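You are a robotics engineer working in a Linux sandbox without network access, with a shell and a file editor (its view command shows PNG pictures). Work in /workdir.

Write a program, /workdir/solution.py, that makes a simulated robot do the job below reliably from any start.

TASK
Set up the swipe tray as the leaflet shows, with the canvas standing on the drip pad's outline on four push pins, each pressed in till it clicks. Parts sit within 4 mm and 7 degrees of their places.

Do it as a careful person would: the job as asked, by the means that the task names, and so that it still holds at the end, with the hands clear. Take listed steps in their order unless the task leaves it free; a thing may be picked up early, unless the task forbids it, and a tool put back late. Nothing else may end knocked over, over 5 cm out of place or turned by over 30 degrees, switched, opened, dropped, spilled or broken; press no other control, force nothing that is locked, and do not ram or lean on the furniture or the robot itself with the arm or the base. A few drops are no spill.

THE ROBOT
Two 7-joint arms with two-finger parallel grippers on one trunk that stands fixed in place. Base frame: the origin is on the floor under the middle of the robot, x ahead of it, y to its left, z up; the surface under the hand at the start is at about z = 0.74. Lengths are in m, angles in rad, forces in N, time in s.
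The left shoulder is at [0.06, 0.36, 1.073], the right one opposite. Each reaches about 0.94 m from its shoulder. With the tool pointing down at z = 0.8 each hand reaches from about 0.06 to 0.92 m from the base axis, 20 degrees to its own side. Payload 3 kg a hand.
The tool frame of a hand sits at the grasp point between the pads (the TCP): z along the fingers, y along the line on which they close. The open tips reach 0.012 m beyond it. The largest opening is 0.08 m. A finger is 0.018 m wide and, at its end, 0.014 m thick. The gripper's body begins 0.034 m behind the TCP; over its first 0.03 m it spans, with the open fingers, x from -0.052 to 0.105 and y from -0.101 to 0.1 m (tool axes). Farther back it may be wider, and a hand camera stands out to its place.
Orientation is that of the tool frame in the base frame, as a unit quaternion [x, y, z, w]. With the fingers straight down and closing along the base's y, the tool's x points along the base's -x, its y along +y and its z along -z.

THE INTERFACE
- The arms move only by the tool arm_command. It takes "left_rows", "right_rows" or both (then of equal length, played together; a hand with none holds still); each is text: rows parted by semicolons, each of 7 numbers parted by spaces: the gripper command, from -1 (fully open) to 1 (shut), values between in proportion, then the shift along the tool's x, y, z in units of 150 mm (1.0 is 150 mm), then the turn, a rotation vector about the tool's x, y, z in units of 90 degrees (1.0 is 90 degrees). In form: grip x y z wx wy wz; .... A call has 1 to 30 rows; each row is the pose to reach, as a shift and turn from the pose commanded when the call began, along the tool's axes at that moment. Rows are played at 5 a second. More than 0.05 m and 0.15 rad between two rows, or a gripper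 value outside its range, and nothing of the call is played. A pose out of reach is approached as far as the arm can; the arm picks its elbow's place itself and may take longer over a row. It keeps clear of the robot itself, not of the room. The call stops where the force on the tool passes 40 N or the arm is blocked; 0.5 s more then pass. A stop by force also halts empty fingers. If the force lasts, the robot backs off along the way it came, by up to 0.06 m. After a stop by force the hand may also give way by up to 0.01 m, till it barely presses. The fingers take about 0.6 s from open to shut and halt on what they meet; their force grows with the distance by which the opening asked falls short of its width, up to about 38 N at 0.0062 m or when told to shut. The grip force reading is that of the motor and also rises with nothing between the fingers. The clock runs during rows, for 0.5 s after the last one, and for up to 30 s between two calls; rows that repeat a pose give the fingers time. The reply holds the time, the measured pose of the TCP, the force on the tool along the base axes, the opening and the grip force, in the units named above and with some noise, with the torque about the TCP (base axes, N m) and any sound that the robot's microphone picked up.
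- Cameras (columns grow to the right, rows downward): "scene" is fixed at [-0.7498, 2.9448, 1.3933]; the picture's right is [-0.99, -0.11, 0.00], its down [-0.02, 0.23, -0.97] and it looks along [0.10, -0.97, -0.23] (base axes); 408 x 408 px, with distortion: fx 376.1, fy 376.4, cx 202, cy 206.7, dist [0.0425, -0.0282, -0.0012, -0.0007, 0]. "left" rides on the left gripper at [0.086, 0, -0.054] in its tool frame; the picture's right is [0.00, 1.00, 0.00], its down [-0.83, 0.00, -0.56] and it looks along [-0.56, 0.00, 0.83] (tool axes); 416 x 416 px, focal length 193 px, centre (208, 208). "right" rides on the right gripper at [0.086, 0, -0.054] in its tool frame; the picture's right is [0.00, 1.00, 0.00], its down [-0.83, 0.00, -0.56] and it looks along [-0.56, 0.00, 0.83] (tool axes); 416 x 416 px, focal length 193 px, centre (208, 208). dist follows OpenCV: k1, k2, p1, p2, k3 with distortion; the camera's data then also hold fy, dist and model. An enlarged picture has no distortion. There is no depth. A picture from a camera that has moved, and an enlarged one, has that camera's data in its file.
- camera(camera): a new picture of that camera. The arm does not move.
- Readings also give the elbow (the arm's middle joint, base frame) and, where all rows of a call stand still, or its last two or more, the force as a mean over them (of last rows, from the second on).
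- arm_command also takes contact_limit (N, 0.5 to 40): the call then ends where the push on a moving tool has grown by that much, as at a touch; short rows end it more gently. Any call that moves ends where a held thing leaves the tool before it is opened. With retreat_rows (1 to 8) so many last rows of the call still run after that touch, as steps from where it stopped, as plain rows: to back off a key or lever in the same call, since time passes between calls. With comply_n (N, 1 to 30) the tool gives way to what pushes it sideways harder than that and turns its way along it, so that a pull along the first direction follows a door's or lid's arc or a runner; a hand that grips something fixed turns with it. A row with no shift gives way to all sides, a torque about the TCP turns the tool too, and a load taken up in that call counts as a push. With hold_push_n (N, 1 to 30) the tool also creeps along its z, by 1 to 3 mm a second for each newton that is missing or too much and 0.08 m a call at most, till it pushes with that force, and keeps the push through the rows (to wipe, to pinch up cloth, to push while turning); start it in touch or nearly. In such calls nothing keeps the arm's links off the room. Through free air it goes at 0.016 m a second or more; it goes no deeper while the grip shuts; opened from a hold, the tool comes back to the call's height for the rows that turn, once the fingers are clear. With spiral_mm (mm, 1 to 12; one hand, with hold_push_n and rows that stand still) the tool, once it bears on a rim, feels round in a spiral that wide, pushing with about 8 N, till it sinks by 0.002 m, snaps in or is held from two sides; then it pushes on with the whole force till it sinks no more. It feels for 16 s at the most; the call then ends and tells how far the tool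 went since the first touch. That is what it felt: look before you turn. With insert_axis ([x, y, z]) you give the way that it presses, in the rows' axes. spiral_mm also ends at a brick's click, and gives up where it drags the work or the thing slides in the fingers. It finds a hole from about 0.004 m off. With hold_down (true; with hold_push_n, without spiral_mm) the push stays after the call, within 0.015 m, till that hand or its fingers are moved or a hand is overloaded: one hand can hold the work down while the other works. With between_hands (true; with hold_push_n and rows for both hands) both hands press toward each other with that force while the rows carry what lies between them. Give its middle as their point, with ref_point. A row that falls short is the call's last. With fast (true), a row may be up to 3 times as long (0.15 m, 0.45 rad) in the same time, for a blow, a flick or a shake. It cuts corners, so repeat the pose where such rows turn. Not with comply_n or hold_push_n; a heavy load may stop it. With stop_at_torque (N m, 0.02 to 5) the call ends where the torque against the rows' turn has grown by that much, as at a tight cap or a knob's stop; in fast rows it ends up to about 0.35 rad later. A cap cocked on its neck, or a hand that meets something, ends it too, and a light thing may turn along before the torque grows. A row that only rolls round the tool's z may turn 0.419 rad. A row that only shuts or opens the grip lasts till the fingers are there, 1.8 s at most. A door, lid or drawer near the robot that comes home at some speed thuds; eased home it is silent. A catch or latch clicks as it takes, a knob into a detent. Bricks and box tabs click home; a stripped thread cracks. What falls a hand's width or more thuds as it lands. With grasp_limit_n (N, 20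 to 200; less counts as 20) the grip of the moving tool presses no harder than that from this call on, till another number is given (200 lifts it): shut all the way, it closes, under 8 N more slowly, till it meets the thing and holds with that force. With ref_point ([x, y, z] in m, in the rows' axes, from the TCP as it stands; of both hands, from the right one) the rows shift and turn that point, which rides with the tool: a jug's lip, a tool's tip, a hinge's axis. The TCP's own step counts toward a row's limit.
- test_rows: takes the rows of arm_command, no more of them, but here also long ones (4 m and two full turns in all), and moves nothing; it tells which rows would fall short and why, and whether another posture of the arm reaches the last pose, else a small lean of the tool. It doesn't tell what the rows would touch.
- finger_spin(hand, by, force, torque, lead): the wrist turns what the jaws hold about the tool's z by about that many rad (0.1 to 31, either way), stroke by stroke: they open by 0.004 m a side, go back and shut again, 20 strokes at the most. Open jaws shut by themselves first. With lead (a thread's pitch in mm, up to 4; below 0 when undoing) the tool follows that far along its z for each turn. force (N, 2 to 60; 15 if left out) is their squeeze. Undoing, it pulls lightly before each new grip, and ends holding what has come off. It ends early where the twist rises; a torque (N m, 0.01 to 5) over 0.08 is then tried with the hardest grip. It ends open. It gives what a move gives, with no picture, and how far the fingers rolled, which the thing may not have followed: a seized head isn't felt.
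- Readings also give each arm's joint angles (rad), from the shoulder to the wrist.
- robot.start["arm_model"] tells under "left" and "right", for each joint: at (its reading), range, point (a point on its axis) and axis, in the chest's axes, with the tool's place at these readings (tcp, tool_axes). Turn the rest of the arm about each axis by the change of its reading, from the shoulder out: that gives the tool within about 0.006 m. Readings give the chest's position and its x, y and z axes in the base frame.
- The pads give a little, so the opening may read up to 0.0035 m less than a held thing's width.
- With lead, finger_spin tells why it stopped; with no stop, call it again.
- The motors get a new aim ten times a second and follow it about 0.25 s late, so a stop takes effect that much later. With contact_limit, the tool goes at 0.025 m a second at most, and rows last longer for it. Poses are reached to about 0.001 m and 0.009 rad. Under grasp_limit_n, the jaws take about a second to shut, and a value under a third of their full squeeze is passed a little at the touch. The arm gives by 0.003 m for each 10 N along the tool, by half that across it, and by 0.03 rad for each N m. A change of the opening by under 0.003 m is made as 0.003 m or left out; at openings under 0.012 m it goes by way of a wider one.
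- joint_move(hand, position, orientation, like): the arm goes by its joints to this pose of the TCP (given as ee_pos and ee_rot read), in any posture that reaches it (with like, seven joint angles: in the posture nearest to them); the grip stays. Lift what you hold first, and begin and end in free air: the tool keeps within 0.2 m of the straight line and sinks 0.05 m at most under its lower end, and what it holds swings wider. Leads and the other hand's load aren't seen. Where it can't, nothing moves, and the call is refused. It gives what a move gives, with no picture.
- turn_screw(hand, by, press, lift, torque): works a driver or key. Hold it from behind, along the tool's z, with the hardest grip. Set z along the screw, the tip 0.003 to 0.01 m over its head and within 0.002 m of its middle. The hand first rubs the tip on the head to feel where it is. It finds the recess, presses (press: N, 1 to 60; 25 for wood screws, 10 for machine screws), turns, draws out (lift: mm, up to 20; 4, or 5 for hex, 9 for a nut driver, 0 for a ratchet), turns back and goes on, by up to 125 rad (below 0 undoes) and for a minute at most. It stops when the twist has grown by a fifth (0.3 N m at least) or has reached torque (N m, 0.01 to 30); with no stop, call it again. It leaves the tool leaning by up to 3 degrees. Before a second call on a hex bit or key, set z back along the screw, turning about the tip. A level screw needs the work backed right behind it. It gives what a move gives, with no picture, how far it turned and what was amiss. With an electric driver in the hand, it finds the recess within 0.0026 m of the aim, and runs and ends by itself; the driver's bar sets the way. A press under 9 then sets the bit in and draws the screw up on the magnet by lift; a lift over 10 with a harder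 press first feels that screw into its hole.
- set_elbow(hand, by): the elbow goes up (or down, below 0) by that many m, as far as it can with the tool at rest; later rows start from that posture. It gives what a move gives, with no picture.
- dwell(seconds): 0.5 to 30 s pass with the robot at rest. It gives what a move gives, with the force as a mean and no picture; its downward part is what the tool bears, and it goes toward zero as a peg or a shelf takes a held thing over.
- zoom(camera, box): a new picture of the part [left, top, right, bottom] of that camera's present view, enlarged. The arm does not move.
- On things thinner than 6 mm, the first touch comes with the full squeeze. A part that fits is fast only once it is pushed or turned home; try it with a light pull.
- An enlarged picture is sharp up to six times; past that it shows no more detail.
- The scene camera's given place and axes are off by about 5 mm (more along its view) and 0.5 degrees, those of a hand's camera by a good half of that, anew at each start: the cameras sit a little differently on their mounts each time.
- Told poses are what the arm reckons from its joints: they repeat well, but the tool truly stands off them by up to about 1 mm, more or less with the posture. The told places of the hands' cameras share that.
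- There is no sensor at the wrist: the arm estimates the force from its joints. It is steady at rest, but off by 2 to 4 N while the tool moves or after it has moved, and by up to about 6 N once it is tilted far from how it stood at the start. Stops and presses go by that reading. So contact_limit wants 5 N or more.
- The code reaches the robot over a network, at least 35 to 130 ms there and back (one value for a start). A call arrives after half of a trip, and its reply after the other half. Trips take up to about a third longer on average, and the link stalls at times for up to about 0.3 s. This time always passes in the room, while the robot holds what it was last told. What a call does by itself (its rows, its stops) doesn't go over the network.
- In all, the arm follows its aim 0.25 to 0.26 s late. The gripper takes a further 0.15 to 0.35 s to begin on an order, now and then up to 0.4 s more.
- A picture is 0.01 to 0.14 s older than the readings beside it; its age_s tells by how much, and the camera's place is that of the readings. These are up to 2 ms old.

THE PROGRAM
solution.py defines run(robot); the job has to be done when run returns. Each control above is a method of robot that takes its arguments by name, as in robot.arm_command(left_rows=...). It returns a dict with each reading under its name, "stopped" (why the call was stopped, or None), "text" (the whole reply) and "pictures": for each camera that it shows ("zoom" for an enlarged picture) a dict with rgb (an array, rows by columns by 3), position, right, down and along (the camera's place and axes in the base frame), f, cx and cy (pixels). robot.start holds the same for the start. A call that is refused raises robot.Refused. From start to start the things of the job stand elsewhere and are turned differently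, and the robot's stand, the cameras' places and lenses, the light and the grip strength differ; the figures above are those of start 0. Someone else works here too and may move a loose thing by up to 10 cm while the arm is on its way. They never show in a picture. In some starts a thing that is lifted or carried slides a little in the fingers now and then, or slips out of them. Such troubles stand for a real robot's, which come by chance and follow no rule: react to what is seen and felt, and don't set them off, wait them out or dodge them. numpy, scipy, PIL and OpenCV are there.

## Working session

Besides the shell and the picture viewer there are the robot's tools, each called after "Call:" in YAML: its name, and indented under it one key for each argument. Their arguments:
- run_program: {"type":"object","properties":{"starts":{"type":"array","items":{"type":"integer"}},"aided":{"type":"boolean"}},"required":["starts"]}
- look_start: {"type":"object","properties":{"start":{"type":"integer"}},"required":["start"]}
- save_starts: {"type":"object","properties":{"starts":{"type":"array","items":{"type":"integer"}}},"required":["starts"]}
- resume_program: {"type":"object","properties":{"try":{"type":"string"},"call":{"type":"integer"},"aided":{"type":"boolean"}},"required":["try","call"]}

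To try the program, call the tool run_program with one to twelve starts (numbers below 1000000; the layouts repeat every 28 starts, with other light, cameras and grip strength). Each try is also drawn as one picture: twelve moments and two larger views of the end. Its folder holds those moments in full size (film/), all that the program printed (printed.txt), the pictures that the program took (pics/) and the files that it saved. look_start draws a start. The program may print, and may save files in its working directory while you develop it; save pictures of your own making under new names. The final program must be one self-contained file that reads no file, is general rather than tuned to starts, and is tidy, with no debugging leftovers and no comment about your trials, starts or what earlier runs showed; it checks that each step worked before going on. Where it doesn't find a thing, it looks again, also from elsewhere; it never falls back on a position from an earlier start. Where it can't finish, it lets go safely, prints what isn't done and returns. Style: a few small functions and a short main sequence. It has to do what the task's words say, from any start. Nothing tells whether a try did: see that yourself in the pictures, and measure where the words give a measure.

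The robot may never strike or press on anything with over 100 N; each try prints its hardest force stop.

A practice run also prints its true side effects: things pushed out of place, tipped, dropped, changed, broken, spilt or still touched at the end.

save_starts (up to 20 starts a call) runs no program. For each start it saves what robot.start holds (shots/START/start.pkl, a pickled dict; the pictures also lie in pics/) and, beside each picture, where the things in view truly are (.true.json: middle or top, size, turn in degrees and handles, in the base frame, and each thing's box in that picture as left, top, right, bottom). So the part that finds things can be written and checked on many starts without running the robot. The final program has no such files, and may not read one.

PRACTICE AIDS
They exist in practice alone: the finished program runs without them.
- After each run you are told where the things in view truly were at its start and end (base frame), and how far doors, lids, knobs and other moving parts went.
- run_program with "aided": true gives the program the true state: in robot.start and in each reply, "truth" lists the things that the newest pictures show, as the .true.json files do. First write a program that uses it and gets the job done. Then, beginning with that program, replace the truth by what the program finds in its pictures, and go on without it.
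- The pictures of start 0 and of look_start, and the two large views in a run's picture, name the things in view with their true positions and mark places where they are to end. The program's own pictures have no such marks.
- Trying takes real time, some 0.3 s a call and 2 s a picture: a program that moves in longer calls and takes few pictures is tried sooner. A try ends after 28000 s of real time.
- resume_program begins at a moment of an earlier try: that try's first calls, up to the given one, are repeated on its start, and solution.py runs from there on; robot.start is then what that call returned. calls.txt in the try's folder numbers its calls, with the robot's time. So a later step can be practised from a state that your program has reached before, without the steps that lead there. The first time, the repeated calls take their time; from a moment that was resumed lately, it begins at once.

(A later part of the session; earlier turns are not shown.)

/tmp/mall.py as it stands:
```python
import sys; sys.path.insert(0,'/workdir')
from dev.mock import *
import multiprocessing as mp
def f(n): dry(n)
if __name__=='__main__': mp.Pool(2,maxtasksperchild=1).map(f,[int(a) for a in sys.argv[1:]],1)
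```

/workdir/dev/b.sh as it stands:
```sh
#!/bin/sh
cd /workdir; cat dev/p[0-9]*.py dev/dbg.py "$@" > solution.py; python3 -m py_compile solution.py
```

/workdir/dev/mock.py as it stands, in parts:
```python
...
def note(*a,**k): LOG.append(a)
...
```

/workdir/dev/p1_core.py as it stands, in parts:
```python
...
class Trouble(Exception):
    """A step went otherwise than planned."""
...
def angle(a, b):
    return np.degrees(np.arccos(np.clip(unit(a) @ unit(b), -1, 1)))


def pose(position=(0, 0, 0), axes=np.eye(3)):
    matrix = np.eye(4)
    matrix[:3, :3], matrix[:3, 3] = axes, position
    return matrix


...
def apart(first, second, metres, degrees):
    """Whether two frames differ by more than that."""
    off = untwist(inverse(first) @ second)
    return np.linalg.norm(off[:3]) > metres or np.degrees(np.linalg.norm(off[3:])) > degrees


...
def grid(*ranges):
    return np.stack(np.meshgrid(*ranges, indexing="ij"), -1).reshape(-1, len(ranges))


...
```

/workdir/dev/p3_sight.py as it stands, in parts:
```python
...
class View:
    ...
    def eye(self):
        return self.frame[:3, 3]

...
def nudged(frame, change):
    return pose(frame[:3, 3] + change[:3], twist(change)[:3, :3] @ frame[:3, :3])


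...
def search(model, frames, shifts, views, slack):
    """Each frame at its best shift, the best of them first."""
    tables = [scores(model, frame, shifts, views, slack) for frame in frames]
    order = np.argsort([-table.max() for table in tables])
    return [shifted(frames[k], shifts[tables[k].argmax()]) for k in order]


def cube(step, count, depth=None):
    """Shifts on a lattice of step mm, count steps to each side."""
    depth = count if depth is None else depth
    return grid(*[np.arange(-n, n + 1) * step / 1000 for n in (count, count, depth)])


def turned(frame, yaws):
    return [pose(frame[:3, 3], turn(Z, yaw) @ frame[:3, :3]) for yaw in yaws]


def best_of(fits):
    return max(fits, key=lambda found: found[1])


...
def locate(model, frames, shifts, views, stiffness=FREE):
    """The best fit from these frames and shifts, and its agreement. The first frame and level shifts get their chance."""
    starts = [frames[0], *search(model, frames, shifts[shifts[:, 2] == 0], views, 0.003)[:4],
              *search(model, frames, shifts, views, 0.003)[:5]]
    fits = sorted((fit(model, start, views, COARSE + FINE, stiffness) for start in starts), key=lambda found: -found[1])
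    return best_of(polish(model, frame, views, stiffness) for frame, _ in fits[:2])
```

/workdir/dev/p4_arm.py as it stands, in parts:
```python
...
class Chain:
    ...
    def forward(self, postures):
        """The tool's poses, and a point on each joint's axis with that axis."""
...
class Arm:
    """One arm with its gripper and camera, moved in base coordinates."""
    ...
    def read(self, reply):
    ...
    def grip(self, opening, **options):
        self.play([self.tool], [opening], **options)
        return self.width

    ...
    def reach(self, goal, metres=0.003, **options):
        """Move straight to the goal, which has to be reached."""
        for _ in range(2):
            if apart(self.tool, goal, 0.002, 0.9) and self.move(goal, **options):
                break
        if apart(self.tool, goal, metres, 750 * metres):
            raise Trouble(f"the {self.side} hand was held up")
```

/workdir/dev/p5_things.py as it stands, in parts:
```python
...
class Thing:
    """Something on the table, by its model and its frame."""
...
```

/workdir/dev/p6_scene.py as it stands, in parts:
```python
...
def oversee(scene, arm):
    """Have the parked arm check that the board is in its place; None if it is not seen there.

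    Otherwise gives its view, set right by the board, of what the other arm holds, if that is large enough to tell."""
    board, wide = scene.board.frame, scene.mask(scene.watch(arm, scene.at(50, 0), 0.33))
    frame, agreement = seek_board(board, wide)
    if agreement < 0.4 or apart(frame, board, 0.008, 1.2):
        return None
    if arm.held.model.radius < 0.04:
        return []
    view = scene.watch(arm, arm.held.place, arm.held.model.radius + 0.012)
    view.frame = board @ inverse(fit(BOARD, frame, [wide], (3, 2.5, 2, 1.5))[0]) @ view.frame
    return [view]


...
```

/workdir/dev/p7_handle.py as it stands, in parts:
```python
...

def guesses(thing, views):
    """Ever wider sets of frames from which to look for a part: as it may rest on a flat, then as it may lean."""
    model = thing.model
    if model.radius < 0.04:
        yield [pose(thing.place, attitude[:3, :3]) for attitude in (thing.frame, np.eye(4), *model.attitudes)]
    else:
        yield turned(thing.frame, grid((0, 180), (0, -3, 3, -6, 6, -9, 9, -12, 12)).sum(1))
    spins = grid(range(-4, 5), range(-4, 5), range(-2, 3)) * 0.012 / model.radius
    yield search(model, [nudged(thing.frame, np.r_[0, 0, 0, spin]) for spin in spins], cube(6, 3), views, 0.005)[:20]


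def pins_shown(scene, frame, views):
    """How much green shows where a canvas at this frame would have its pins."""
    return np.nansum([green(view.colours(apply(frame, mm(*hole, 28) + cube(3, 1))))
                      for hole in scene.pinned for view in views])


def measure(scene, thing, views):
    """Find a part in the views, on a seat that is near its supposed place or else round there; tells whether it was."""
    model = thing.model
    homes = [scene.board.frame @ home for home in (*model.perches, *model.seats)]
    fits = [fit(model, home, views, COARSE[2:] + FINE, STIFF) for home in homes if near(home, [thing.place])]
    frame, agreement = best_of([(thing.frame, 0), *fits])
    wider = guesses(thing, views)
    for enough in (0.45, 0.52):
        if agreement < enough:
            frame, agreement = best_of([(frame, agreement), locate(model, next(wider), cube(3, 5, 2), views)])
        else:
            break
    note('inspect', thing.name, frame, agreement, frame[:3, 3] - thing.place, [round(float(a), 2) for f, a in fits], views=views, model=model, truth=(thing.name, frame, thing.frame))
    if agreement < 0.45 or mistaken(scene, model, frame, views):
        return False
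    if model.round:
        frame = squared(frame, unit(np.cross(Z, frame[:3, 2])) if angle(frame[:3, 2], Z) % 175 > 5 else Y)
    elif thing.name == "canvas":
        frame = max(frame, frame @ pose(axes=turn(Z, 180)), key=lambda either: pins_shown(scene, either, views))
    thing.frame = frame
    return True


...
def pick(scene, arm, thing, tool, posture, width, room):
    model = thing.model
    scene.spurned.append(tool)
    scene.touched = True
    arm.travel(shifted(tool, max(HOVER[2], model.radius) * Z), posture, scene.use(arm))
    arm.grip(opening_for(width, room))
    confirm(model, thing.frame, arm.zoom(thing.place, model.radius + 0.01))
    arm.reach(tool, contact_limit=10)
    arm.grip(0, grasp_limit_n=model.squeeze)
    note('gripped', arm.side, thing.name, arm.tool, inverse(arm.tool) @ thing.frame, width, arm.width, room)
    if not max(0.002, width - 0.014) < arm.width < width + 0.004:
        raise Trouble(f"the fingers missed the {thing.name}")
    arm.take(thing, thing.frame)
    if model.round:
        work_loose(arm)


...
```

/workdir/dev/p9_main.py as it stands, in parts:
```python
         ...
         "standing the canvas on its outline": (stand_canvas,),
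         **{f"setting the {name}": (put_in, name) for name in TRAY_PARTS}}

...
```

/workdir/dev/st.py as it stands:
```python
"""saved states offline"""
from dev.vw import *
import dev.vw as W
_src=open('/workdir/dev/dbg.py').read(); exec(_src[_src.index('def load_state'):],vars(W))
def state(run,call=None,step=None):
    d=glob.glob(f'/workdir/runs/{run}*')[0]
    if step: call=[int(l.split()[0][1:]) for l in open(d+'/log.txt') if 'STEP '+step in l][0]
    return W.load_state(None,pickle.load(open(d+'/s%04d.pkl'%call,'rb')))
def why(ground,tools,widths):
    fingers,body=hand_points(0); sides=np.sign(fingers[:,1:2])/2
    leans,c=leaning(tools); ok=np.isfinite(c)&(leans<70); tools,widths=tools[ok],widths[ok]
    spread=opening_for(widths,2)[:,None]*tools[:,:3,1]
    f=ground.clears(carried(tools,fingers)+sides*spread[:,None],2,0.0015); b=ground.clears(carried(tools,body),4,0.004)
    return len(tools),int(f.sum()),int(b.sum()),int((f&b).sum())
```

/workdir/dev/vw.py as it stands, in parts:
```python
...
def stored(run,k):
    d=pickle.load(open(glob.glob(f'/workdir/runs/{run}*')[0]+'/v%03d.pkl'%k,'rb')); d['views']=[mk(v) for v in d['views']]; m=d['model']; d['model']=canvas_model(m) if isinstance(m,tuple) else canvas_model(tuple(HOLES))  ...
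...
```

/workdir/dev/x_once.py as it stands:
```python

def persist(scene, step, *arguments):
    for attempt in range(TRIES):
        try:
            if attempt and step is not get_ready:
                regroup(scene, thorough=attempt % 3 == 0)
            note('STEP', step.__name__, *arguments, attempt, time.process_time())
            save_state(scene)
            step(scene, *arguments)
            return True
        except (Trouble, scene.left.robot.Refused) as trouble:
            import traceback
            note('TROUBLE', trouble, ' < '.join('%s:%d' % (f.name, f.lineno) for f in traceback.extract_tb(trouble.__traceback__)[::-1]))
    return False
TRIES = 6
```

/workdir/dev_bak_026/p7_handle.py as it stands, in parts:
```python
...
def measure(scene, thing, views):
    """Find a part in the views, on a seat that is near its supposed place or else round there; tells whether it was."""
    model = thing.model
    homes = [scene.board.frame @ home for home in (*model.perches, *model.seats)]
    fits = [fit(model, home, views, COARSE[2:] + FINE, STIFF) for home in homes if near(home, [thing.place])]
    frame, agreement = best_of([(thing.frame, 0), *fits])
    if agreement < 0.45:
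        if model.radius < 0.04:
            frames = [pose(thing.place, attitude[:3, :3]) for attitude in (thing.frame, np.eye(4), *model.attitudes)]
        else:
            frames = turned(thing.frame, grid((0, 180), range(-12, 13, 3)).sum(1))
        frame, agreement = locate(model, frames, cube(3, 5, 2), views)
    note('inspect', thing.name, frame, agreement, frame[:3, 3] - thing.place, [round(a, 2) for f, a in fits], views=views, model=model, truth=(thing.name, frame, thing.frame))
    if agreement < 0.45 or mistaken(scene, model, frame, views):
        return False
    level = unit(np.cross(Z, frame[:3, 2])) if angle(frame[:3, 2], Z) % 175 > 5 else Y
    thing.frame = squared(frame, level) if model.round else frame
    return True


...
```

```bash
cd /workdir; grep -n "def seek" dev/p6_scene.py; python3 - <<'E'
from dev.ed import *
sub('p7_handle.py','def guesses(','def pins_shown','''def flat_guesses(thing):
    """Frames from which to look for a part that rests on a flat."""
    if thing.model.radius < 0.04:
        return [pose(thing.place, attitude[:3, :3]) for attitude in (thing.frame, np.eye(4), *thing.model.attitudes)]
    return turned(thing.frame, grid((0, 180), (0, -3, 3, -6, 6, -9, 9, -12, 12)).sum(1))


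def leaning_guesses(model, frame, views, step):
    """The likeliest frames for a part that leans, a few steps (mm) from a frame."""
    spins = grid(range(-4, 5), range(-4, 5), range(-2, 3)) * 0.002 * step / model.radius
    frames = [nudged(frame, np.r_[0, 0, 0, spin]) for spin in spins]
    return search(model, frames, cube(step, 3), views, 0.00085 * step)[:20]


''')
sub('p7_handle.py','    wider = guesses(thing, views)',"    note('inspect'",'''    if agreement < 0.45:
        frame, agreement = best_of([(frame, agreement), locate(model, flat_guesses(thing), cube(3, 5, 2), views)])
        if agreement < 0.52 or thing.name == "canvas" and angle(frame[:3, 2], Z) % 177 > 3:
            for step in (6, 2.5):
                guesses = leaning_guesses(model, thing.frame if step > 3 else frame, views, step)
                frame, agreement = best_of([(frame, agreement), locate(model, guesses, cube(step / 2, 5, 2), views)])
''')
rep('p6_scene.py','apart(frame, board, 0.008, 1.2)','apart(frame, board, 0.005, 1)')
rep('p9_main.py','''         **{f"setting the {name}"''','''         "checking the board's place": (follow_board,),
         **{f"setting the {name}"''')
E
python3 - <<'E'
from dev.st import *
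S=state('027_start12',91)
for k in (13,17,26):
    d=stored('027_start12',k); m=d['model']; views=d['views']; found,prior=d['frames']
    c=np.array([t for t in d['truth'][0] if 'canvas' in t['name']][0]['centre'])
    t0=time.time(); t=Thing('canvas',m,prior); print(k,measure(S,t,views),((t.place-c)*1000).round(1),t.tilt,time.time()-t0)
E
cat > dev/x_drop.py <<'E'


# ---- fault injection for testing recovery: let go on the way
DROP = np.random.default_rng()
_play, _swing = Arm.play, Arm.swing
def let_fall(self):
    note('INJECTED DROP', self.held.name, self.held.frame)
    thing, self.held = self.held, None
    self.grip(min(self.width + 0.03, 0.08))
    self.dropped = thing
    raise Trouble('injected drop')
def play(self, poses, openings=None, **options):
    import sys
    kind = self.held and self.held.name.split()[-1]
    if self.held and sys._getframe(1).f_code.co_name == 'carry' and DROP.random() < DROP_RATE.get(kind, 0):
        DROP_RATE[kind] *= DECAY
        _play(self, poses[:DROP.integers(1, len(poses) + 1)])
        let_fall(self)
    return _play(self, poses, openings, **options)
def swing(self, goal, posture, halvings=2):
    if self.held and self.held.name == 'canvas' and DROP.random() < DROP_RATE.get(self.side, 0):
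        DROP_RATE[self.side] = 0
        part = self.posture + DROP.uniform(0.1, 1) * (posture - self.posture)
        _swing(self, self.chain.forward(part[None])[0][0], part)
        let_fall(self)
    return _swing(self, goal, posture, halvings)
Arm.play, Arm.swing = play, swing
DECAY = 0.5
DROP_RATE = dict(pin=0, pot=0.35, card=1, stylus=1, canvas=0, left=0.4, right=0.7)
E
dev/b.sh dev/x_once.py dev/x_drop.py; sed -i 's/^TRIES = 6/TRIES = 8/' dev/x_once.py; dev/b.sh dev/x_once.py dev/x_drop.py; timeout 500 python3 /tmp/mall.py 10 17 2>&1 | grep -v '^\[' | cut -c1-200
```

```text
123:def seek_board(old, view):
252:def seek(scene, name, model, count, pictures):
13 True [ 0.3  0.2 -0.6] 6.943127488395073 23.363452672958374
17 True [-0.5  0.2 -0.8] 11.423761254511401 28.246569871902466
26 True [-0.5 -0.5 -4. ] 8.742572002941035 28.257761240005493
10 ok 312 97s canl8 pinl4 pinl4 pinl2 pinl2 pinl4 pinl2 pinl4 pinl2 canl8 whir4 copr4 tear4 navr4 umbr4 yelr4 carr4 styr2
17 ok 341 121s canl8 pinl2 pinl2 pinl4 pinl2 pinl2 pinl4 pinl4 pinl4 pinl4 pinl2 pinl2 canl8 whir2 copr4 tear4 navr4 umbr2 yelr4 carr4 styr2
```

```bash
cd /workdir; python3 - <<'E'
from dev.ed import *
rep('p7_handle.py','''    arm.reach(tool, contact_limit=10)
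    arm.grip(0, grasp_limit_n=model.squeeze)''','''    arm.reach(tool, max(0.003, model.radius / 15), contact_limit=10)
    arm.grip(0, grasp_limit_n=model.squeeze)''')
E
dev/b.sh dev/x_once.py dev/x_drop.py && echo built
```

```text
built
```

Call:
run_program:
  starts: [10,17,18,19,20,21]
  aided: true

```text
start 10: the program ran to its end; ended at 3187 s after 1246 calls; force stops 0; side effects: none; picture: runs/030_start10/film.png
truly, at the start (base frame, m): small blank canvas middle [0.54, 0.32, 0.757], turned 0.0 degrees; white paint pot middle [0.64, -0.245, 0.771], turned -90.0 degrees; copper paint pot middle [0.555, -0.245, 0.771], turned -90.0 degrees; teal paint pot middle [0.64, -0.34, 0.771], turned -90.0 degrees; navy paint pot middle [0.446, -0.26, 0.771], turned -64.0 degrees; umber paint pot middle [0.57, -0.337, 0.771], turned 83.0 degrees; yellow paint pot middle [0.426, -0.376, 0.771], turned -123.0 degrees; swipe card middle [0.717, -0.25, 0.787], turned 0.0 degrees; dotting stylus middle [0.715, -0.346, 0.814], turned -90.0 degrees; giant push pin middle [0.736, 0.248, 0.761], turned -111.0 degrees; giant push pin middle [0.573, 0.489, 0.752], turned -129.0 degrees; giant push pin middle [0.687, 0.385, 0.768], turned -123.0 degrees; giant push pin middle [0.765, 0.14, 0.752], turned -19.0 degrees; swipe tray middle [0.57, 0.015, 0.773], turned -90.0 degrees; swipe board middle [0.585, 0.015, 0.767], turned -90.0 degrees; swipe tray leaflet middle [0.902, -0.031, 0.873], turned -85.0 degrees
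truly, at the end (base frame, m): small blank canvas middle [0.554, 0.007, 0.761], turned -88.0 degrees; white paint pot middle [0.64, -0.245, 0.771], turned -90.0 degrees; copper paint pot middle [0.556, -0.245, 0.771], turned -90.0 degrees; teal paint pot middle [0.64, -0.34, 0.771], turned -90.0 degrees; navy paint pot middle [0.447, -0.26, 0.771], turned -64.0 degrees; umber paint pot middle [0.57, -0.337, 0.771], turned 83.0 degrees; yellow paint pot middle [0.426, -0.376, 0.771], turned -123.0 degrees; swipe card middle [0.718, -0.25, 0.787], turned 0.0 degrees; dotting stylus middle [0.716, -0.346, 0.814], turned -90.0 degrees; giant push pin middle [0.49, 0.091, 0.778], turned -75.0 degrees; giant push pin middle [0.618, -0.078, 0.778], turned -59.0 degrees; giant push pin middle [0.496, -0.082, 0.778], turned -149.0 degrees; giant push pin middle [0.612, 0.096, 0.778], turned 15.0 degrees
Not done: standing the canvas on its outline, checking the board's place, setting the white pot, setting the copper pot, setting the teal pot, setting the navy pot, setting the umber pot, setting the yellow pot, setting the card, setting the stylus.

start 17: the program ran to its end; ended at 2548 s after 968 calls; force stops 0; side effects: none; picture: runs/030_start17/film.png
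truly, at the start (base frame, m): small blank canvas middle [0.54, 0.22, 0.757], turned 0.0 degrees; white paint pot middle [0.799, -0.359, 0.762], turned 73.0 degrees; copper paint pot middle [0.563, -0.353, 0.771], turned -19.0 degrees; teal paint pot middle [0.612, -0.431, 0.771], turned -84.0 degrees; navy paint pot middle [0.426, -0.344, 0.771], turned 21.0 degrees; umber paint pot middle [0.536, -0.544, 0.762], turned -178.0 degrees; yellow paint pot middle [0.441, -0.433, 0.771], turned -104.0 degrees; swipe card middle [0.717, -0.35, 0.787], turned 0.0 degrees; dotting stylus middle [0.715, -0.446, 0.814], turned -90.0 degrees; giant push pin middle [0.739, 0.007, 0.761], turned -33.0 degrees; giant push pin middle [0.72, 0.24, 0.761], turned 170.0 degrees; giant push pin middle [0.777, 0.181, 0.756], turned 17.0 degrees; giant push pin middle [0.555, 0.368, 0.756], turned 111.0 degrees; swipe tray middle [0.57, -0.085, 0.773], turned -90.0 degrees; swipe board middle [0.585, -0.085, 0.767], turned -90.0 degrees; swipe tray leaflet middle [0.915, -0.076, 0.873], turned -100.0 degrees
truly, at the end (base frame, m): small blank canvas middle [0.551, -0.076, 0.761], turned -115.0 degrees; white paint pot middle [0.799, -0.359, 0.762], turned 73.0 degrees; copper paint pot middle [0.563, -0.353, 0.771], turned -19.0 degrees; teal paint pot middle [0.612, -0.431, 0.771], turned -84.0 degrees; navy paint pot middle [0.426, -0.344, 0.771], turned 21.0 degrees; umber paint pot middle [0.536, -0.544, 0.762], turned -178.0 degrees; yellow paint pot middle [0.441, -0.433, 0.771], turned -104.0 degrees; swipe card middle [0.717, -0.35, 0.787], turned 0.0 degrees; dotting stylus middle [0.715, -0.446, 0.814], turned -90.0 degrees; giant push pin middle [0.643, -0.023,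 0.777], turned -119.0 degrees; giant push pin middle [0.57, -0.18, 0.777], turned 124.0 degrees; giant push pin middle [0.46, -0.128, 0.777], turned -61.0 degrees; giant push pin middle [0.533, 0.028, 0.778], turned 5.0 degrees
Not done: standing the canvas on its outline, checking the board's place, setting the white pot, setting the copper pot, setting the teal pot, setting the navy pot, setting the umber pot, setting the yellow pot, setting the card, setting the stylus.

start 18: the program ran to its end; ended at 2745 s after 1035 calls; force stops 3, the hardest at 40 N; side effects: none; picture: runs/030_start18/film.png
truly, at the start (base frame, m): small blank canvas middle [0.44, 0.37, 0.757], turned 0.0 degrees; white paint pot middle [0.535, -0.176, 0.771], turned 92.0 degrees; copper paint pot middle [0.455, -0.195, 0.771], turned -90.0 degrees; teal paint pot middle [0.635, -0.393, 0.761], turned -4.0 degrees; navy paint pot middle [0.47, -0.274, 0.771], turned -80.0 degrees; yellow paint pot middle [0.363, -0.268, 0.771], turned -2.0 degrees; swipe card middle [0.617, -0.2, 0.787], turned 0.0 degrees; dotting stylus middle [0.615, -0.296, 0.814], turned -90.0 degrees; giant push pin middle [0.514, 0.487, 0.754], turned 129.0 degrees; giant push pin middle [0.646, 0.191, 0.761], turned -168.0 degrees; giant push pin middle [0.638, 0.396, 0.761], turned 8.0 degrees; giant push pin middle [0.665, 0.319, 0.756], turned 11.0 degrees; swipe tray middle [0.47, 0.065, 0.773], turned -90.0 degrees; swipe board middle [0.485, 0.065, 0.767], turned -90.0 degrees; swipe tray leaflet middle [0.811, 0.092, 0.873], turned -91.0 degrees
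truly, at the end (base frame, m): small blank canvas middle [0.445, 0.058, 0.761], turned -111.0 degrees; white paint pot middle [0.535, -0.176, 0.771], turned 92.0 degrees; copper paint pot middle [0.455, -0.195, 0.771], turned -90.0 degrees; navy paint pot middle [0.47, -0.274, 0.771], turned -80.0 degrees; yellow paint pot middle [0.363, -0.268, 0.771], turned -2.0 degrees; swipe card middle [0.617, -0.2, 0.787], turned 0.0 degrees; dotting stylus middle [0.615, -0.296, 0.814], turned -90.0 degrees; giant push pin middle [0.47, -0.045, 0.777], turned 157.0 degrees; giant push pin middle [0.534, 0.116, 0.777], turned -32.0 degrees; giant push pin middle [0.357, 0.001, 0.777], turned 88.0 degrees; giant push pin middle [0.42, 0.161, 0.777], turned 69.0 degrees
Not done: standing the canvas on its outline, checking the board's place, setting the white pot, setting the copper pot, setting the teal pot, setting the navy pot, setting the umber pot, setting the yellow pot, setting the card, setting the stylus.

start 19: the program ran to its end; ended at 2853 s after 1170 calls; force stops 0; side effects: none; picture: runs/030_start19/film.png
truly, at the start (base frame, m): small blank canvas middle [0.471, 0.288, 0.757], turned 82.0 degrees; white paint pot middle [0.589, -0.373, 0.771], turned -14.0 degrees; copper paint pot middle [0.505, -0.295, 0.771], turned -90.0 degrees; teal paint pot middle [0.649, -0.493, 0.761], turned 18.0 degrees; navy paint pot middle [0.434, -0.325, 0.771], turned -153.0 degrees; umber paint pot middle [0.505, -0.39, 0.771], turned -90.0 degrees; yellow paint pot middle [0.42, -0.43, 0.771], turned 138.0 degrees; swipe card middle [0.667, -0.3, 0.787], turned 0.0 degrees; dotting stylus middle [0.664, -0.396, 0.814], turned -90.0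 degrees; giant push pin middle [0.69, 0.169, 0.761], turned 15.0 degrees; giant push pin middle [0.659, 0.354, 0.762], turned 18.0 degrees; giant push pin middle [0.61, 0.356, 0.761], turned 88.0 degrees; giant push pin middle [0.716, 0.291, 0.752], turned -173.0 degrees; swipe tray middle [0.52, -0.035, 0.773], turned -90.0 degrees; swipe board middle [0.535, -0.035, 0.767], turned -90.0 degrees; swipe tray leaflet middle [0.847, -0.08, 0.873], turned -86.0 degrees
truly, at the end (base frame, m): small blank canvas middle [0.324, -0.122, 0.75], turned 90.0 degrees; white paint pot middle [0.589, -0.373, 0.771], turned -14.0 degrees; copper paint pot middle [0.505, -0.295, 0.771], turned -90.0 degrees; teal paint pot middle [0.649, -0.493, 0.761], turned 18.0 degrees; navy paint pot middle [0.434, -0.325, 0.771], turned -153.0 degrees; umber paint pot middle [0.505, -0.39, 0.771], turned -90.0 degrees; yellow paint pot middle [0.42, -0.43, 0.771], turned 138.0 degrees; swipe card middle [0.667, -0.3, 0.787], turned 0.0 degrees; dotting stylus middle [0.664, -0.396, 0.814], turned -90.0 degrees; giant push pin middle [0.283, -0.209, 0.702], turned -104.0 degrees; giant push pin middle [0.384, -0.208, 0.772], turned -54.0 degrees; giant push pin middle [0.383, -0.035, 0.773], turned -161.0 degrees; giant push pin middle [0.283, -0.036, 0.702], turned -123.0 degrees
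Not done: standing the canvas on its outline, checking the board's place, setting the white pot, setting the copper pot, setting the teal pot, setting the navy pot, setting the umber pot, setting the yellow pot, setting the card, setting the stylus.

start 20: the program ran to its end; ended at 1591 s after 666 calls; force stops 0; side effects: none; picture: runs/030_start20/film.png
truly, at the start (base frame, m): small blank canvas middle [0.447, 0.372, 0.757], turned -117.0 degrees; white paint pot middle [0.59, -0.245, 0.771], turned -90.0 degrees; copper paint pot middle [0.49, -0.233, 0.771], turned 59.0 degrees; teal paint pot middle [0.575, -0.375, 0.771], turned 174.0 degrees; umber paint pot middle [0.499, -0.351, 0.771], turned 97.0 degrees; swipe card middle [0.667, -0.25, 0.787], turned 0.0 degrees; dotting stylus middle [0.664, -0.346, 0.814], turned -90.0 degrees; giant push pin middle [0.675, 0.243, 0.761], turned -2.0 degrees; giant push pin middle [0.617, 0.374, 0.761], turned -167.0 degrees; giant push pin middle [0.745, 0.306, 0.752], turned -169.0 degrees; giant push pin middle [0.62, 0.229, 0.761], turned -168.0 degrees; swipe tray leaflet middle [0.829, 0.013, 0.873], turned -92.0 degrees; swipe tray middle [0.52, 0.015, 0.773], turned -90.0 degrees; swipe board middle [0.535, 0.015, 0.767], turned -90.0 degrees
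truly, at the end (base frame, m): small blank canvas middle [0.525, 0.009, 0.769], turned -107.0 degrees; white paint pot middle [0.591, -0.242, 0.771], turned -90.0 degrees; copper paint pot middle [0.491, -0.23, 0.771], turned 59.0 degrees; teal paint pot middle [0.576, -0.372, 0.771], turned 173.0 degrees; navy paint pot middle [0.379, -0.234, 0.771], turned -79.0 degrees; umber paint pot middle [0.5, -0.348, 0.771], turned 97.0 degrees; yellow paint pot middle [0.396, -0.437, 0.762], turned -8.0 degrees; swipe card middle [0.668, -0.247, 0.787], turned 0.0 degrees; dotting stylus middle [0.665, -0.342, 0.814], turned -90.0 degrees; giant push pin middle [0.44, -0.055, 0.779], turned 87.0 degrees; giant push pin middle [0.556, -0.091, 0.788], turned 144.0 degrees; giant push pin middle [0.608, 0.074, 0.791], turned -36.0 degrees; giant push pin middle [0.492, 0.11, 0.782], turned -77.0 degrees
Not done: standing the canvas on its outline, checking the board's place, setting the white pot, setting the copper pot, setting the teal pot, setting the navy pot, setting the umber pot, setting the yellow pot, setting the card, setting the stylus.

start 21: the program ran to its end; ended at 1315 s after 562 calls; force stops 0; side effects: none; picture: runs/030_start21/film.png
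truly, at the start (base frame, m): small blank canvas middle [0.45, 0.418, 0.757], turned 56.0 degrees; white paint pot middle [0.593, -0.395, 0.762], turned 174.0 degrees; copper paint pot middle [0.486, -0.177, 0.771], turned -167.0 degrees; teal paint pot middle [0.695, -0.391, 0.762], turned -8.0 degrees; navy paint pot middle [0.39, -0.169, 0.771], turned 103.0 degrees; umber paint pot middle [0.505, -0.29, 0.771], turned -90.0 degrees; yellow paint pot middle [0.375, -0.259, 0.771], turned 54.0 degrees; swipe card middle [0.667, -0.2, 0.787], turned 0.0 degrees; dotting stylus middle [0.664, -0.296, 0.814], turned -90.0 degrees; giant push pin middle [0.713, 0.224, 0.752], turned 1.0 degrees; giant push pin middle [0.676, 0.497, 0.752], turned -170.0 degrees; giant push pin middle [0.635, 0.274, 0.761], turned -89.0 degrees; giant push pin middle [0.736, 0.342, 0.752], turned -37.0 degrees; swipe tray middle [0.52, 0.065, 0.773], turned -90.0 degrees; swipe board middle [0.535, 0.065, 0.767], turned -90.0 degrees; swipe tray leaflet middle [0.831, 0.038, 0.873], turned -91.0 degrees
truly, at the end (base frame, m): small blank canvas middle [0.476, 0.088, 0.785], turned 90.0 degrees; white paint pot middle [0.593, -0.395, 0.762], turned 174.0 degrees; copper paint pot middle [0.486, -0.177, 0.771], turned -167.0 degrees; teal paint pot middle [0.695, -0.391, 0.762], turned -8.0 degrees; navy paint pot middle [0.39, -0.169, 0.771], turned 103.0 degrees; umber paint pot middle [0.505, -0.29, 0.771], turned -90.0 degrees; yellow paint pot middle [0.375, -0.259, 0.771], turned 54.0 degrees; swipe card middle [0.667, -0.2, 0.787], turned 0.0 degrees; dotting stylus middle [0.664, -0.296, 0.814], turned -90.0 degrees; giant push pin middle [0.538, 0.002, 0.77], turned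 104.0 degrees; giant push pin middle [0.537, 0.175, 0.769], turned 25.0 degrees; giant push pin middle [0.415, 0.174, 0.77], turned -173.0 degrees; giant push pin middle [0.416, 0.001, 0.769], turned -60.0 degrees
Not done: standing the canvas on its outline, checking the board's place, setting the white pot, setting the copper pot, setting the teal pot, setting the navy pot, setting the umber pot, setting the yellow pot, setting the card, setting the stylus.
```

```bash
cd /workdir; for s in 10 17 18; do python3 - $s <<'E'
import sys,re
L=open(f'/workdir/runs/030_start{sys.argv[1]}/log.txt').read().split('\n')
i=[k for k,l in enumerate(L) if 'STEP stand_canvas' in l][0]
print('==',sys.argv[1],[re.sub(r' \w+:\d+.*','',l) for l in L[:i] if 'TROUBLE' in l])
for l in L[i:]:
    if re.search('TROUB|INJ|SLIP|inspect|drag |found canvas|heard',l): print(re.sub(r'ERR.*#','#',l).replace('| tilt ','t').replace(' dir ',' d').replace(' yaw ',' y')[:135])
E
done | awk 'NR<=95'
```

```text
== 10 []
c301 inspect canvas [529.0 15.8 761.0 t0.2 d-116.1 y90.2] 0.6842 [1.5, -0.2, -0.0] [] #55
c309 INJECTED DROP canvas [542.7 8.2 914.5 t21.0 d179.3 y91.4] 
c310     arm_command ['heard: thud, thud, thud'] 
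c310 TROUBLE injected drop let_fall:2076 < swing:2090 < travel:719 < go:691 < hand_over:1807 < stand_canvas:1881 < persist:2059 
c327 found canvas 0 [559.7 4.2 783.6 t180.0 d-90.0 y90.0] 0.8428 
c331 inspect canvas [556.6 6.6 754.2 t178.7 d-20.1 y91.9] 0.5996 [-3.1, 2.4, -29.4] [] #60
c342 inspect canvas [554.3 7.0 754.0 t179.3 d-169.5 y91.9] 0.7588 [19.2, 0.4, -0.2] [] #62
c353 inspect canvas [554.7 2.2 754.8 t179.6 d-172.4 y92.1] 0.7821 [20.2, -4.8, 0.8] [] #64
c364 inspect canvas [554.6 2.6 754.6 t179.2 d-145.2 y92.2] 0.7534 [20.1, 0.3, -0.2] [] #66
c375 inspect canvas [554.6 2.4 754.6 t179.5 d-155.1 y-88.0] 0.7673 [20.2, -0.2, 0.0] [] #68
c386 inspect canvas [554.6 2.5 754.5 t179.3 d-155.2 y92.1] 0.7673 [20.2, 0.1, -0.1] [] #70
c397 inspect canvas [551.8 2.9 749.5 t178.3 d168.5 y92.0] 0.735 [17.3, 0.4, -5.0] [] #72
c408 inspect canvas [554.3 2.6 754.4 t179.2 d-165.1 y91.9] 0.7508 [20.7, -0.3, 4.9] [] #74
c419 inspect canvas [551.9 3.2 749.2 t177.8 d-178.7 y92.0] 0.7358 [17.6, 0.5, -5.3] [] #76
c430 inspect canvas [555.5 2.4 756.9 t177.7 d23.0 y-87.7] 0.7386 [21.8, -0.8, 7.7] [] #78
c437 TROUBLE the canvas does not come to its place stand_canvas:1894 < persist:2059 
c455 found canvas 0 [559.5 4.4 783.3 t180.0 d-90.0 y90.0] 0.8453 
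c459 inspect canvas [556.5 6.3 753.9 t178.4 d-5.2 y92.0] 0.6157 [-3.0, 1.9, -29.4] [] #83
c470 inspect canvas [554.5 2.4 754.5 t179.2 d-165.6 y92.1] 0.7796 [19.4, -3.9, 0.7] [] #85
c481 inspect canvas [551.7 2.8 749.5 t178.3 d170.1 y91.9] 0.7413 [17.3, 0.3, -5.0] [] #87
c492 inspect canvas [551.7 3.1 749.2 t177.9 d-179.5 y-88.0] 0.7202 [18.1, 0.3, -0.3] [] #89
c503 inspect canvas [554.3 7.2 754.4 t179.3 d179.9 y91.9] 0.7551 [20.7, 4.0, 5.2] [] #91
c514 inspect canvas [554.8 2.4 754.3 t179.5 d-135.3 y-87.8] 0.7798 [20.3, -4.8, -0.1] [] #93
c525 inspect canvas [554.7 10.0 758.0 t178.2 d-4.3 y92.1] 0.7177 [20.2, 7.6, 3.7] [] #95
c536 inspect canvas [552.3 2.3 754.6 t178.0 d-2.3 y92.0] 0.7213 [17.8, -7.7, -3.5] [] #97
c547 inspect canvas [554.4 2.6 754.4 t179.4 d-151.4 y92.1] 0.7593 [20.5, 0.2, -0.1] [] #99
c558 inspect canvas [551.7 3.2 749.3 t177.9 d-179.1 y92.1] 0.7427 [17.5, 0.6, -5.1] [] #101
c565 TROUBLE the canvas does not come to its place stand_canvas:1894 < persist:2059 
c583 found canvas 0 [559.7 4.2 783.6 t180.0 d-90.0 y90.0] 0.8429 
c607 inspect canvas [558.3 19.7 782.7 t177.4 d-111.2 y92.0] 0.5953 [-1.4, 15.5, -0.9] [] #109
c618 inspect canvas [557.3 4.2 753.3 t174.0 d-176.0 y92.1] 0.6392 [21.7, -15.5, -29.4] [] #111
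c629 inspect canvas [554.0 5.0 754.2 t178.4 d-161.5 y92.1] 0.6915 [18.5, 0.8, 0.9] [] #113
c640 inspect canvas [554.2 5.0 754.2 t178.4 d-166.8 y-87.9] 0.6808 [20.1, -0.1, -0.0] [] #115
c651 inspect canvas [521.9 4.3 755.7 t177.3 d-87.3 y92.2] 0.6324 [-12.3, -0.7, 1.5] [] #117
c662 inspect canvas [522.3 16.5 762.3 t176.7 d-6.2 y89.9] 0.6325 [0.4, 3.9, 6.6] [] #119
c673 inspect canvas [518.0 22.9 772.4 t178.4 d-112.6 y-89.7] 0.522 [-7.9, 6.4, 10.0] [] #121
c684 inspect canvas [521.5 22.5 773.3 t179.3 d-179.4 y-90.1] 0.5418 [-2.9, -0.5, 1.0] [] #123
c695 inspect canvas [520.3 18.4 769.3 t178.4 d-6.1 y-90.1] 0.6266 [-1.1, 1.3, -4.0] [] #125
c706 inspect canvas [523.5 10.9 766.3 t179.7 d-17.8 y-90.1] 0.5467 [-1.6, -7.5, -3.0] [] #127
c713 TROUBLE the canvas does not come to its place stand_canvas:1894 < persist:2059 
c731 found canvas 0 [559.5 4.3 783.4 t180.0 d-90.0 y90.0] 0.8453 
c735 inspect canvas [556.6 6.4 753.9 t178.6 d-10.7 y92.0] 0.6015 [-2.9, 2.1, -29.5] [] #132
c746 inspect canvas [554.7 2.5 754.5 t179.3 d-164.4 y92.1] 0.7862 [19.5, -3.9, 0.6] [] #134
c757 inspect canvas [551.8 3.0 749.1 t177.8 d-176.7 y92.1] 0.7536 [17.2, 0.4, -5.4] [] #136
c768 inspect canvas [555.6 2.4 756.3 t177.5 d18.0 y-87.7] 0.7283 [22.0, -0.6, 7.3] [] #138
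c779 inspect canvas [555.6 2.2 756.5 t177.6 d17.3 y-87.8] 0.731 [20.8, -0.2, 0.1] [] #140
c790 inspect canvas [554.4 2.7 754.1 t179.4 d-122.6 y-87.9] 0.7499 [19.6, 0.4, -2.3] [] #142
c801 inspect canvas [554.5 2.3 754.5 t179.5 d-145.7 y92.2] 0.767 [20.1, -0.4, 0.3] [] #144
c812 inspect canvas [551.8 3.2 749.2 t177.8 d-171.7 y92.2] 0.7285 [17.5, 0.9, -5.3] [] #146
c823 inspect canvas [552.1 2.9 750.0 t178.5 d149.4 y-88.2] 0.7287 [18.5, -0.3, 0.8] [] #148
c834 inspect canvas [554.5 2.4 754.8 t179.5 d-173.7 y92.0] 0.7712 [20.6, -0.6, 4.9] [] #150
c841 TROUBLE the canvas does not come to its place stand_canvas:1894 < persist:2059 
c859 found canvas 0 [559.5 4.3 783.4 t180.0 d-90.0 y90.0] 0.844 
c863 inspect canvas [556.9 6.3 752.9 t175.9 d-176.9 y91.9] 0.6307 [-2.6, 2.0, -30.5] [] #155
c874 inspect canvas [554.6 2.3 754.6 t179.4 d-160.4 y-88.0] 0.7798 [19.3, -4.0, 1.7] [] #157
c885 inspect canvas [551.9 2.9 749.2 t177.8 d-176.6 y92.1] 0.7437 [17.4, 0.7, -5.4] [] #159
c896 inspect canvas [555.4 2.1 757.1 t178.0 d28.4 y-87.7] 0.7319 [21.7, -0.8, 7.9] [] #161
c907 inspect canvas [552.4 2.4 754.6 t178.1 d-3.5 y-88.0] 0.7289 [17.8, 0.3, -2.5] [] #163
c918 inspect canvas [522.9 1.2 755.2 t179.4 d23.0 y-88.0] 0.6206 [-11.0, -1.2, 0.6] [] #165
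c929 inspect canvas [523.3 1.5 755.0 t179.9 d15.4 y-88.1] 0.6087 [0.4, -10.3, -0.2] [] #167
c940 inspect canvas [523.3 1.1 754.9 t179.7 d15.6 y-88.0] 0.6128 [-0.1, -11.0, -0.0] [] #169
c951 inspect canvas [523.3 1.0 755.1 t179.7 d29.1 y-88.0] 0.6058 [0.1, -10.8, 0.2] [] #171
c962 inspect canvas [523.4 1.2 755.3 t179.8 d41.7 y92.0] 0.6131 [0.1, -10.5, 0.2] [] #173
c969 TROUBLE the canvas does not come to its place stand_canvas:1894 < persist:2059 
c987 found canvas 0 [559.5 4.3 783.6 t180.0 d-90.0 y90.0] 0.8424 
c1011 inspect canvas [557.9 5.8 756.9 t176.6 d-170.2 y92.0] 0.6825 [-1.6, 1.6, -26.7] [] #181
c1022 inspect canvas [524.4 12.2 767.0 t177.7 d-146.3 y91.1] 0.6366 [-11.0, 6.4, 10.1] [] #183
c1033 inspect canvas [524.4 10.9 767.2 t179.4 d166.3 y-88.1] 0.5826 [-2.8, -1.3, 0.1] [] #185
c1044 inspect canvas [520.7 18.3 768.6 t178.4 d-3.1 y89.9] 0.6465 [-3.7, 3.6, 1.5] [] #187
c1055 inspect canvas [523.4 11.1 766.2 t179.7 d-2.9 y-90.1] 0.5449 [-1.9, -7.2, -2.4] [] #189
c1066 inspect canvas [520.5 18.3 768.4 t178.3 d-15.5 y-90.1] 0.6344 [-2.9, 4.4, 2.2] [] #191
c1077 inspect canvas [554.3 6.8 759.0 t178.1 d57.3 y-87.5] 0.6824 [29.1, -11.5, -9.4] [] #193
c1088 inspect canvas [554.5 2.5 754.4 t179.4 d-150.1 y-88.0] 0.7683 [20.4, -4.3, -4.7] [] #195
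c1099 inspect canvas [554.7 2.6 754.4 t179.4 d-145.2 y92.1] 0.7809 [20.4, 0.1, 0.1] [] #197
c1110 inspect canvas [551.7 3.0 749.4 t178.2 d174.3 y92.0] 0.7456 [17.1, 0.3, -5.0] [] #199
c1117 TROUBLE the canvas does not come to its place stand_canvas:1894 < persist:2059 
c1135 found canvas 0 [559.4 4.4 783.2 t180.0 d-90.0 y90.0] 0.8591 
c1139 inspect canvas [556.7 6.8 754.4 t178.8 d-22.2 y91.9] 0.597 [-2.7, 2.3, -28.7] [] #204
c1150 inspect canvas [554.7 2.2 754.6 t179.5 d-168.5 y92.0] 0.7795 [19.4, -4.6, 0.2] [] #206
c1161 inspect canvas [554.3 2.5 754.5 t179.2 d-162.9 y92.0] 0.772 [19.8, 0.3, -0.1] [] #208
c1172 inspect canvas [551.8 3.1 749.3 t178.2 d172.1 y92.0] 0.7361 [17.6, 0.6, -5.2] [] #210
c1183 inspect canvas [554.7 2.5 754.6 t179.5 d-158.9 y-88.0] 0.7803 [21.1, -0.7, 5.4] [] #212
c1194 inspect canvas [554.6 2.5 754.7 t179.4 d-162.5 y92.0] 0.779 [20.1, -0.0, 0.0] [] #214
c1205 inspect canvas [554.8 2.5 754.5 t179.5 d-161.2 y-88.0] 0.7761 [20.3, -0.0, -0.1] [] #216
c1216 inspect canvas [554.6 2.3 754.5 t179.3 d-135.2 y92.0] 0.7596 [20.0, -0.2, -0.1] [] #218
c1227 inspect canvas [555.0 4.7 753.7 t179.7 d-166.4 y92.0] 0.7456 [20.4, 2.3, -0.8] [] #220
c1238 inspect canvas [556.3 2.8 752.2 t177.8 d-94.2 y-88.3] 0.7155 [21.9, -1.9, -1.4] [] #222
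c1245 TROUBLE the canvas does not come to its place stand_canvas:1894 < persist:2059 
== 17 []
c349 inspect canvas [525.6 -82.9 760.9 t0.3 d-16.8 y89.8] 0.7025 [-0.8, 0.7, -0.4] [] #68
c369 INJECTED DROP canvas [527.5 -84.6 980.6 t57.6 d-179.8 y90.2] 
c370     arm_command ['heard: thud'] 
c370 TROUBLE injected drop let_fall:2076 < swing:2090 < travel:719 < go:691 < stand_up:1830 < stand_canvas:1883 < persist:2059 
c391 found canvas 0 [526.4 -150.4 782.7 t180.0 d-120.0 y60.0] 0.8544 
```

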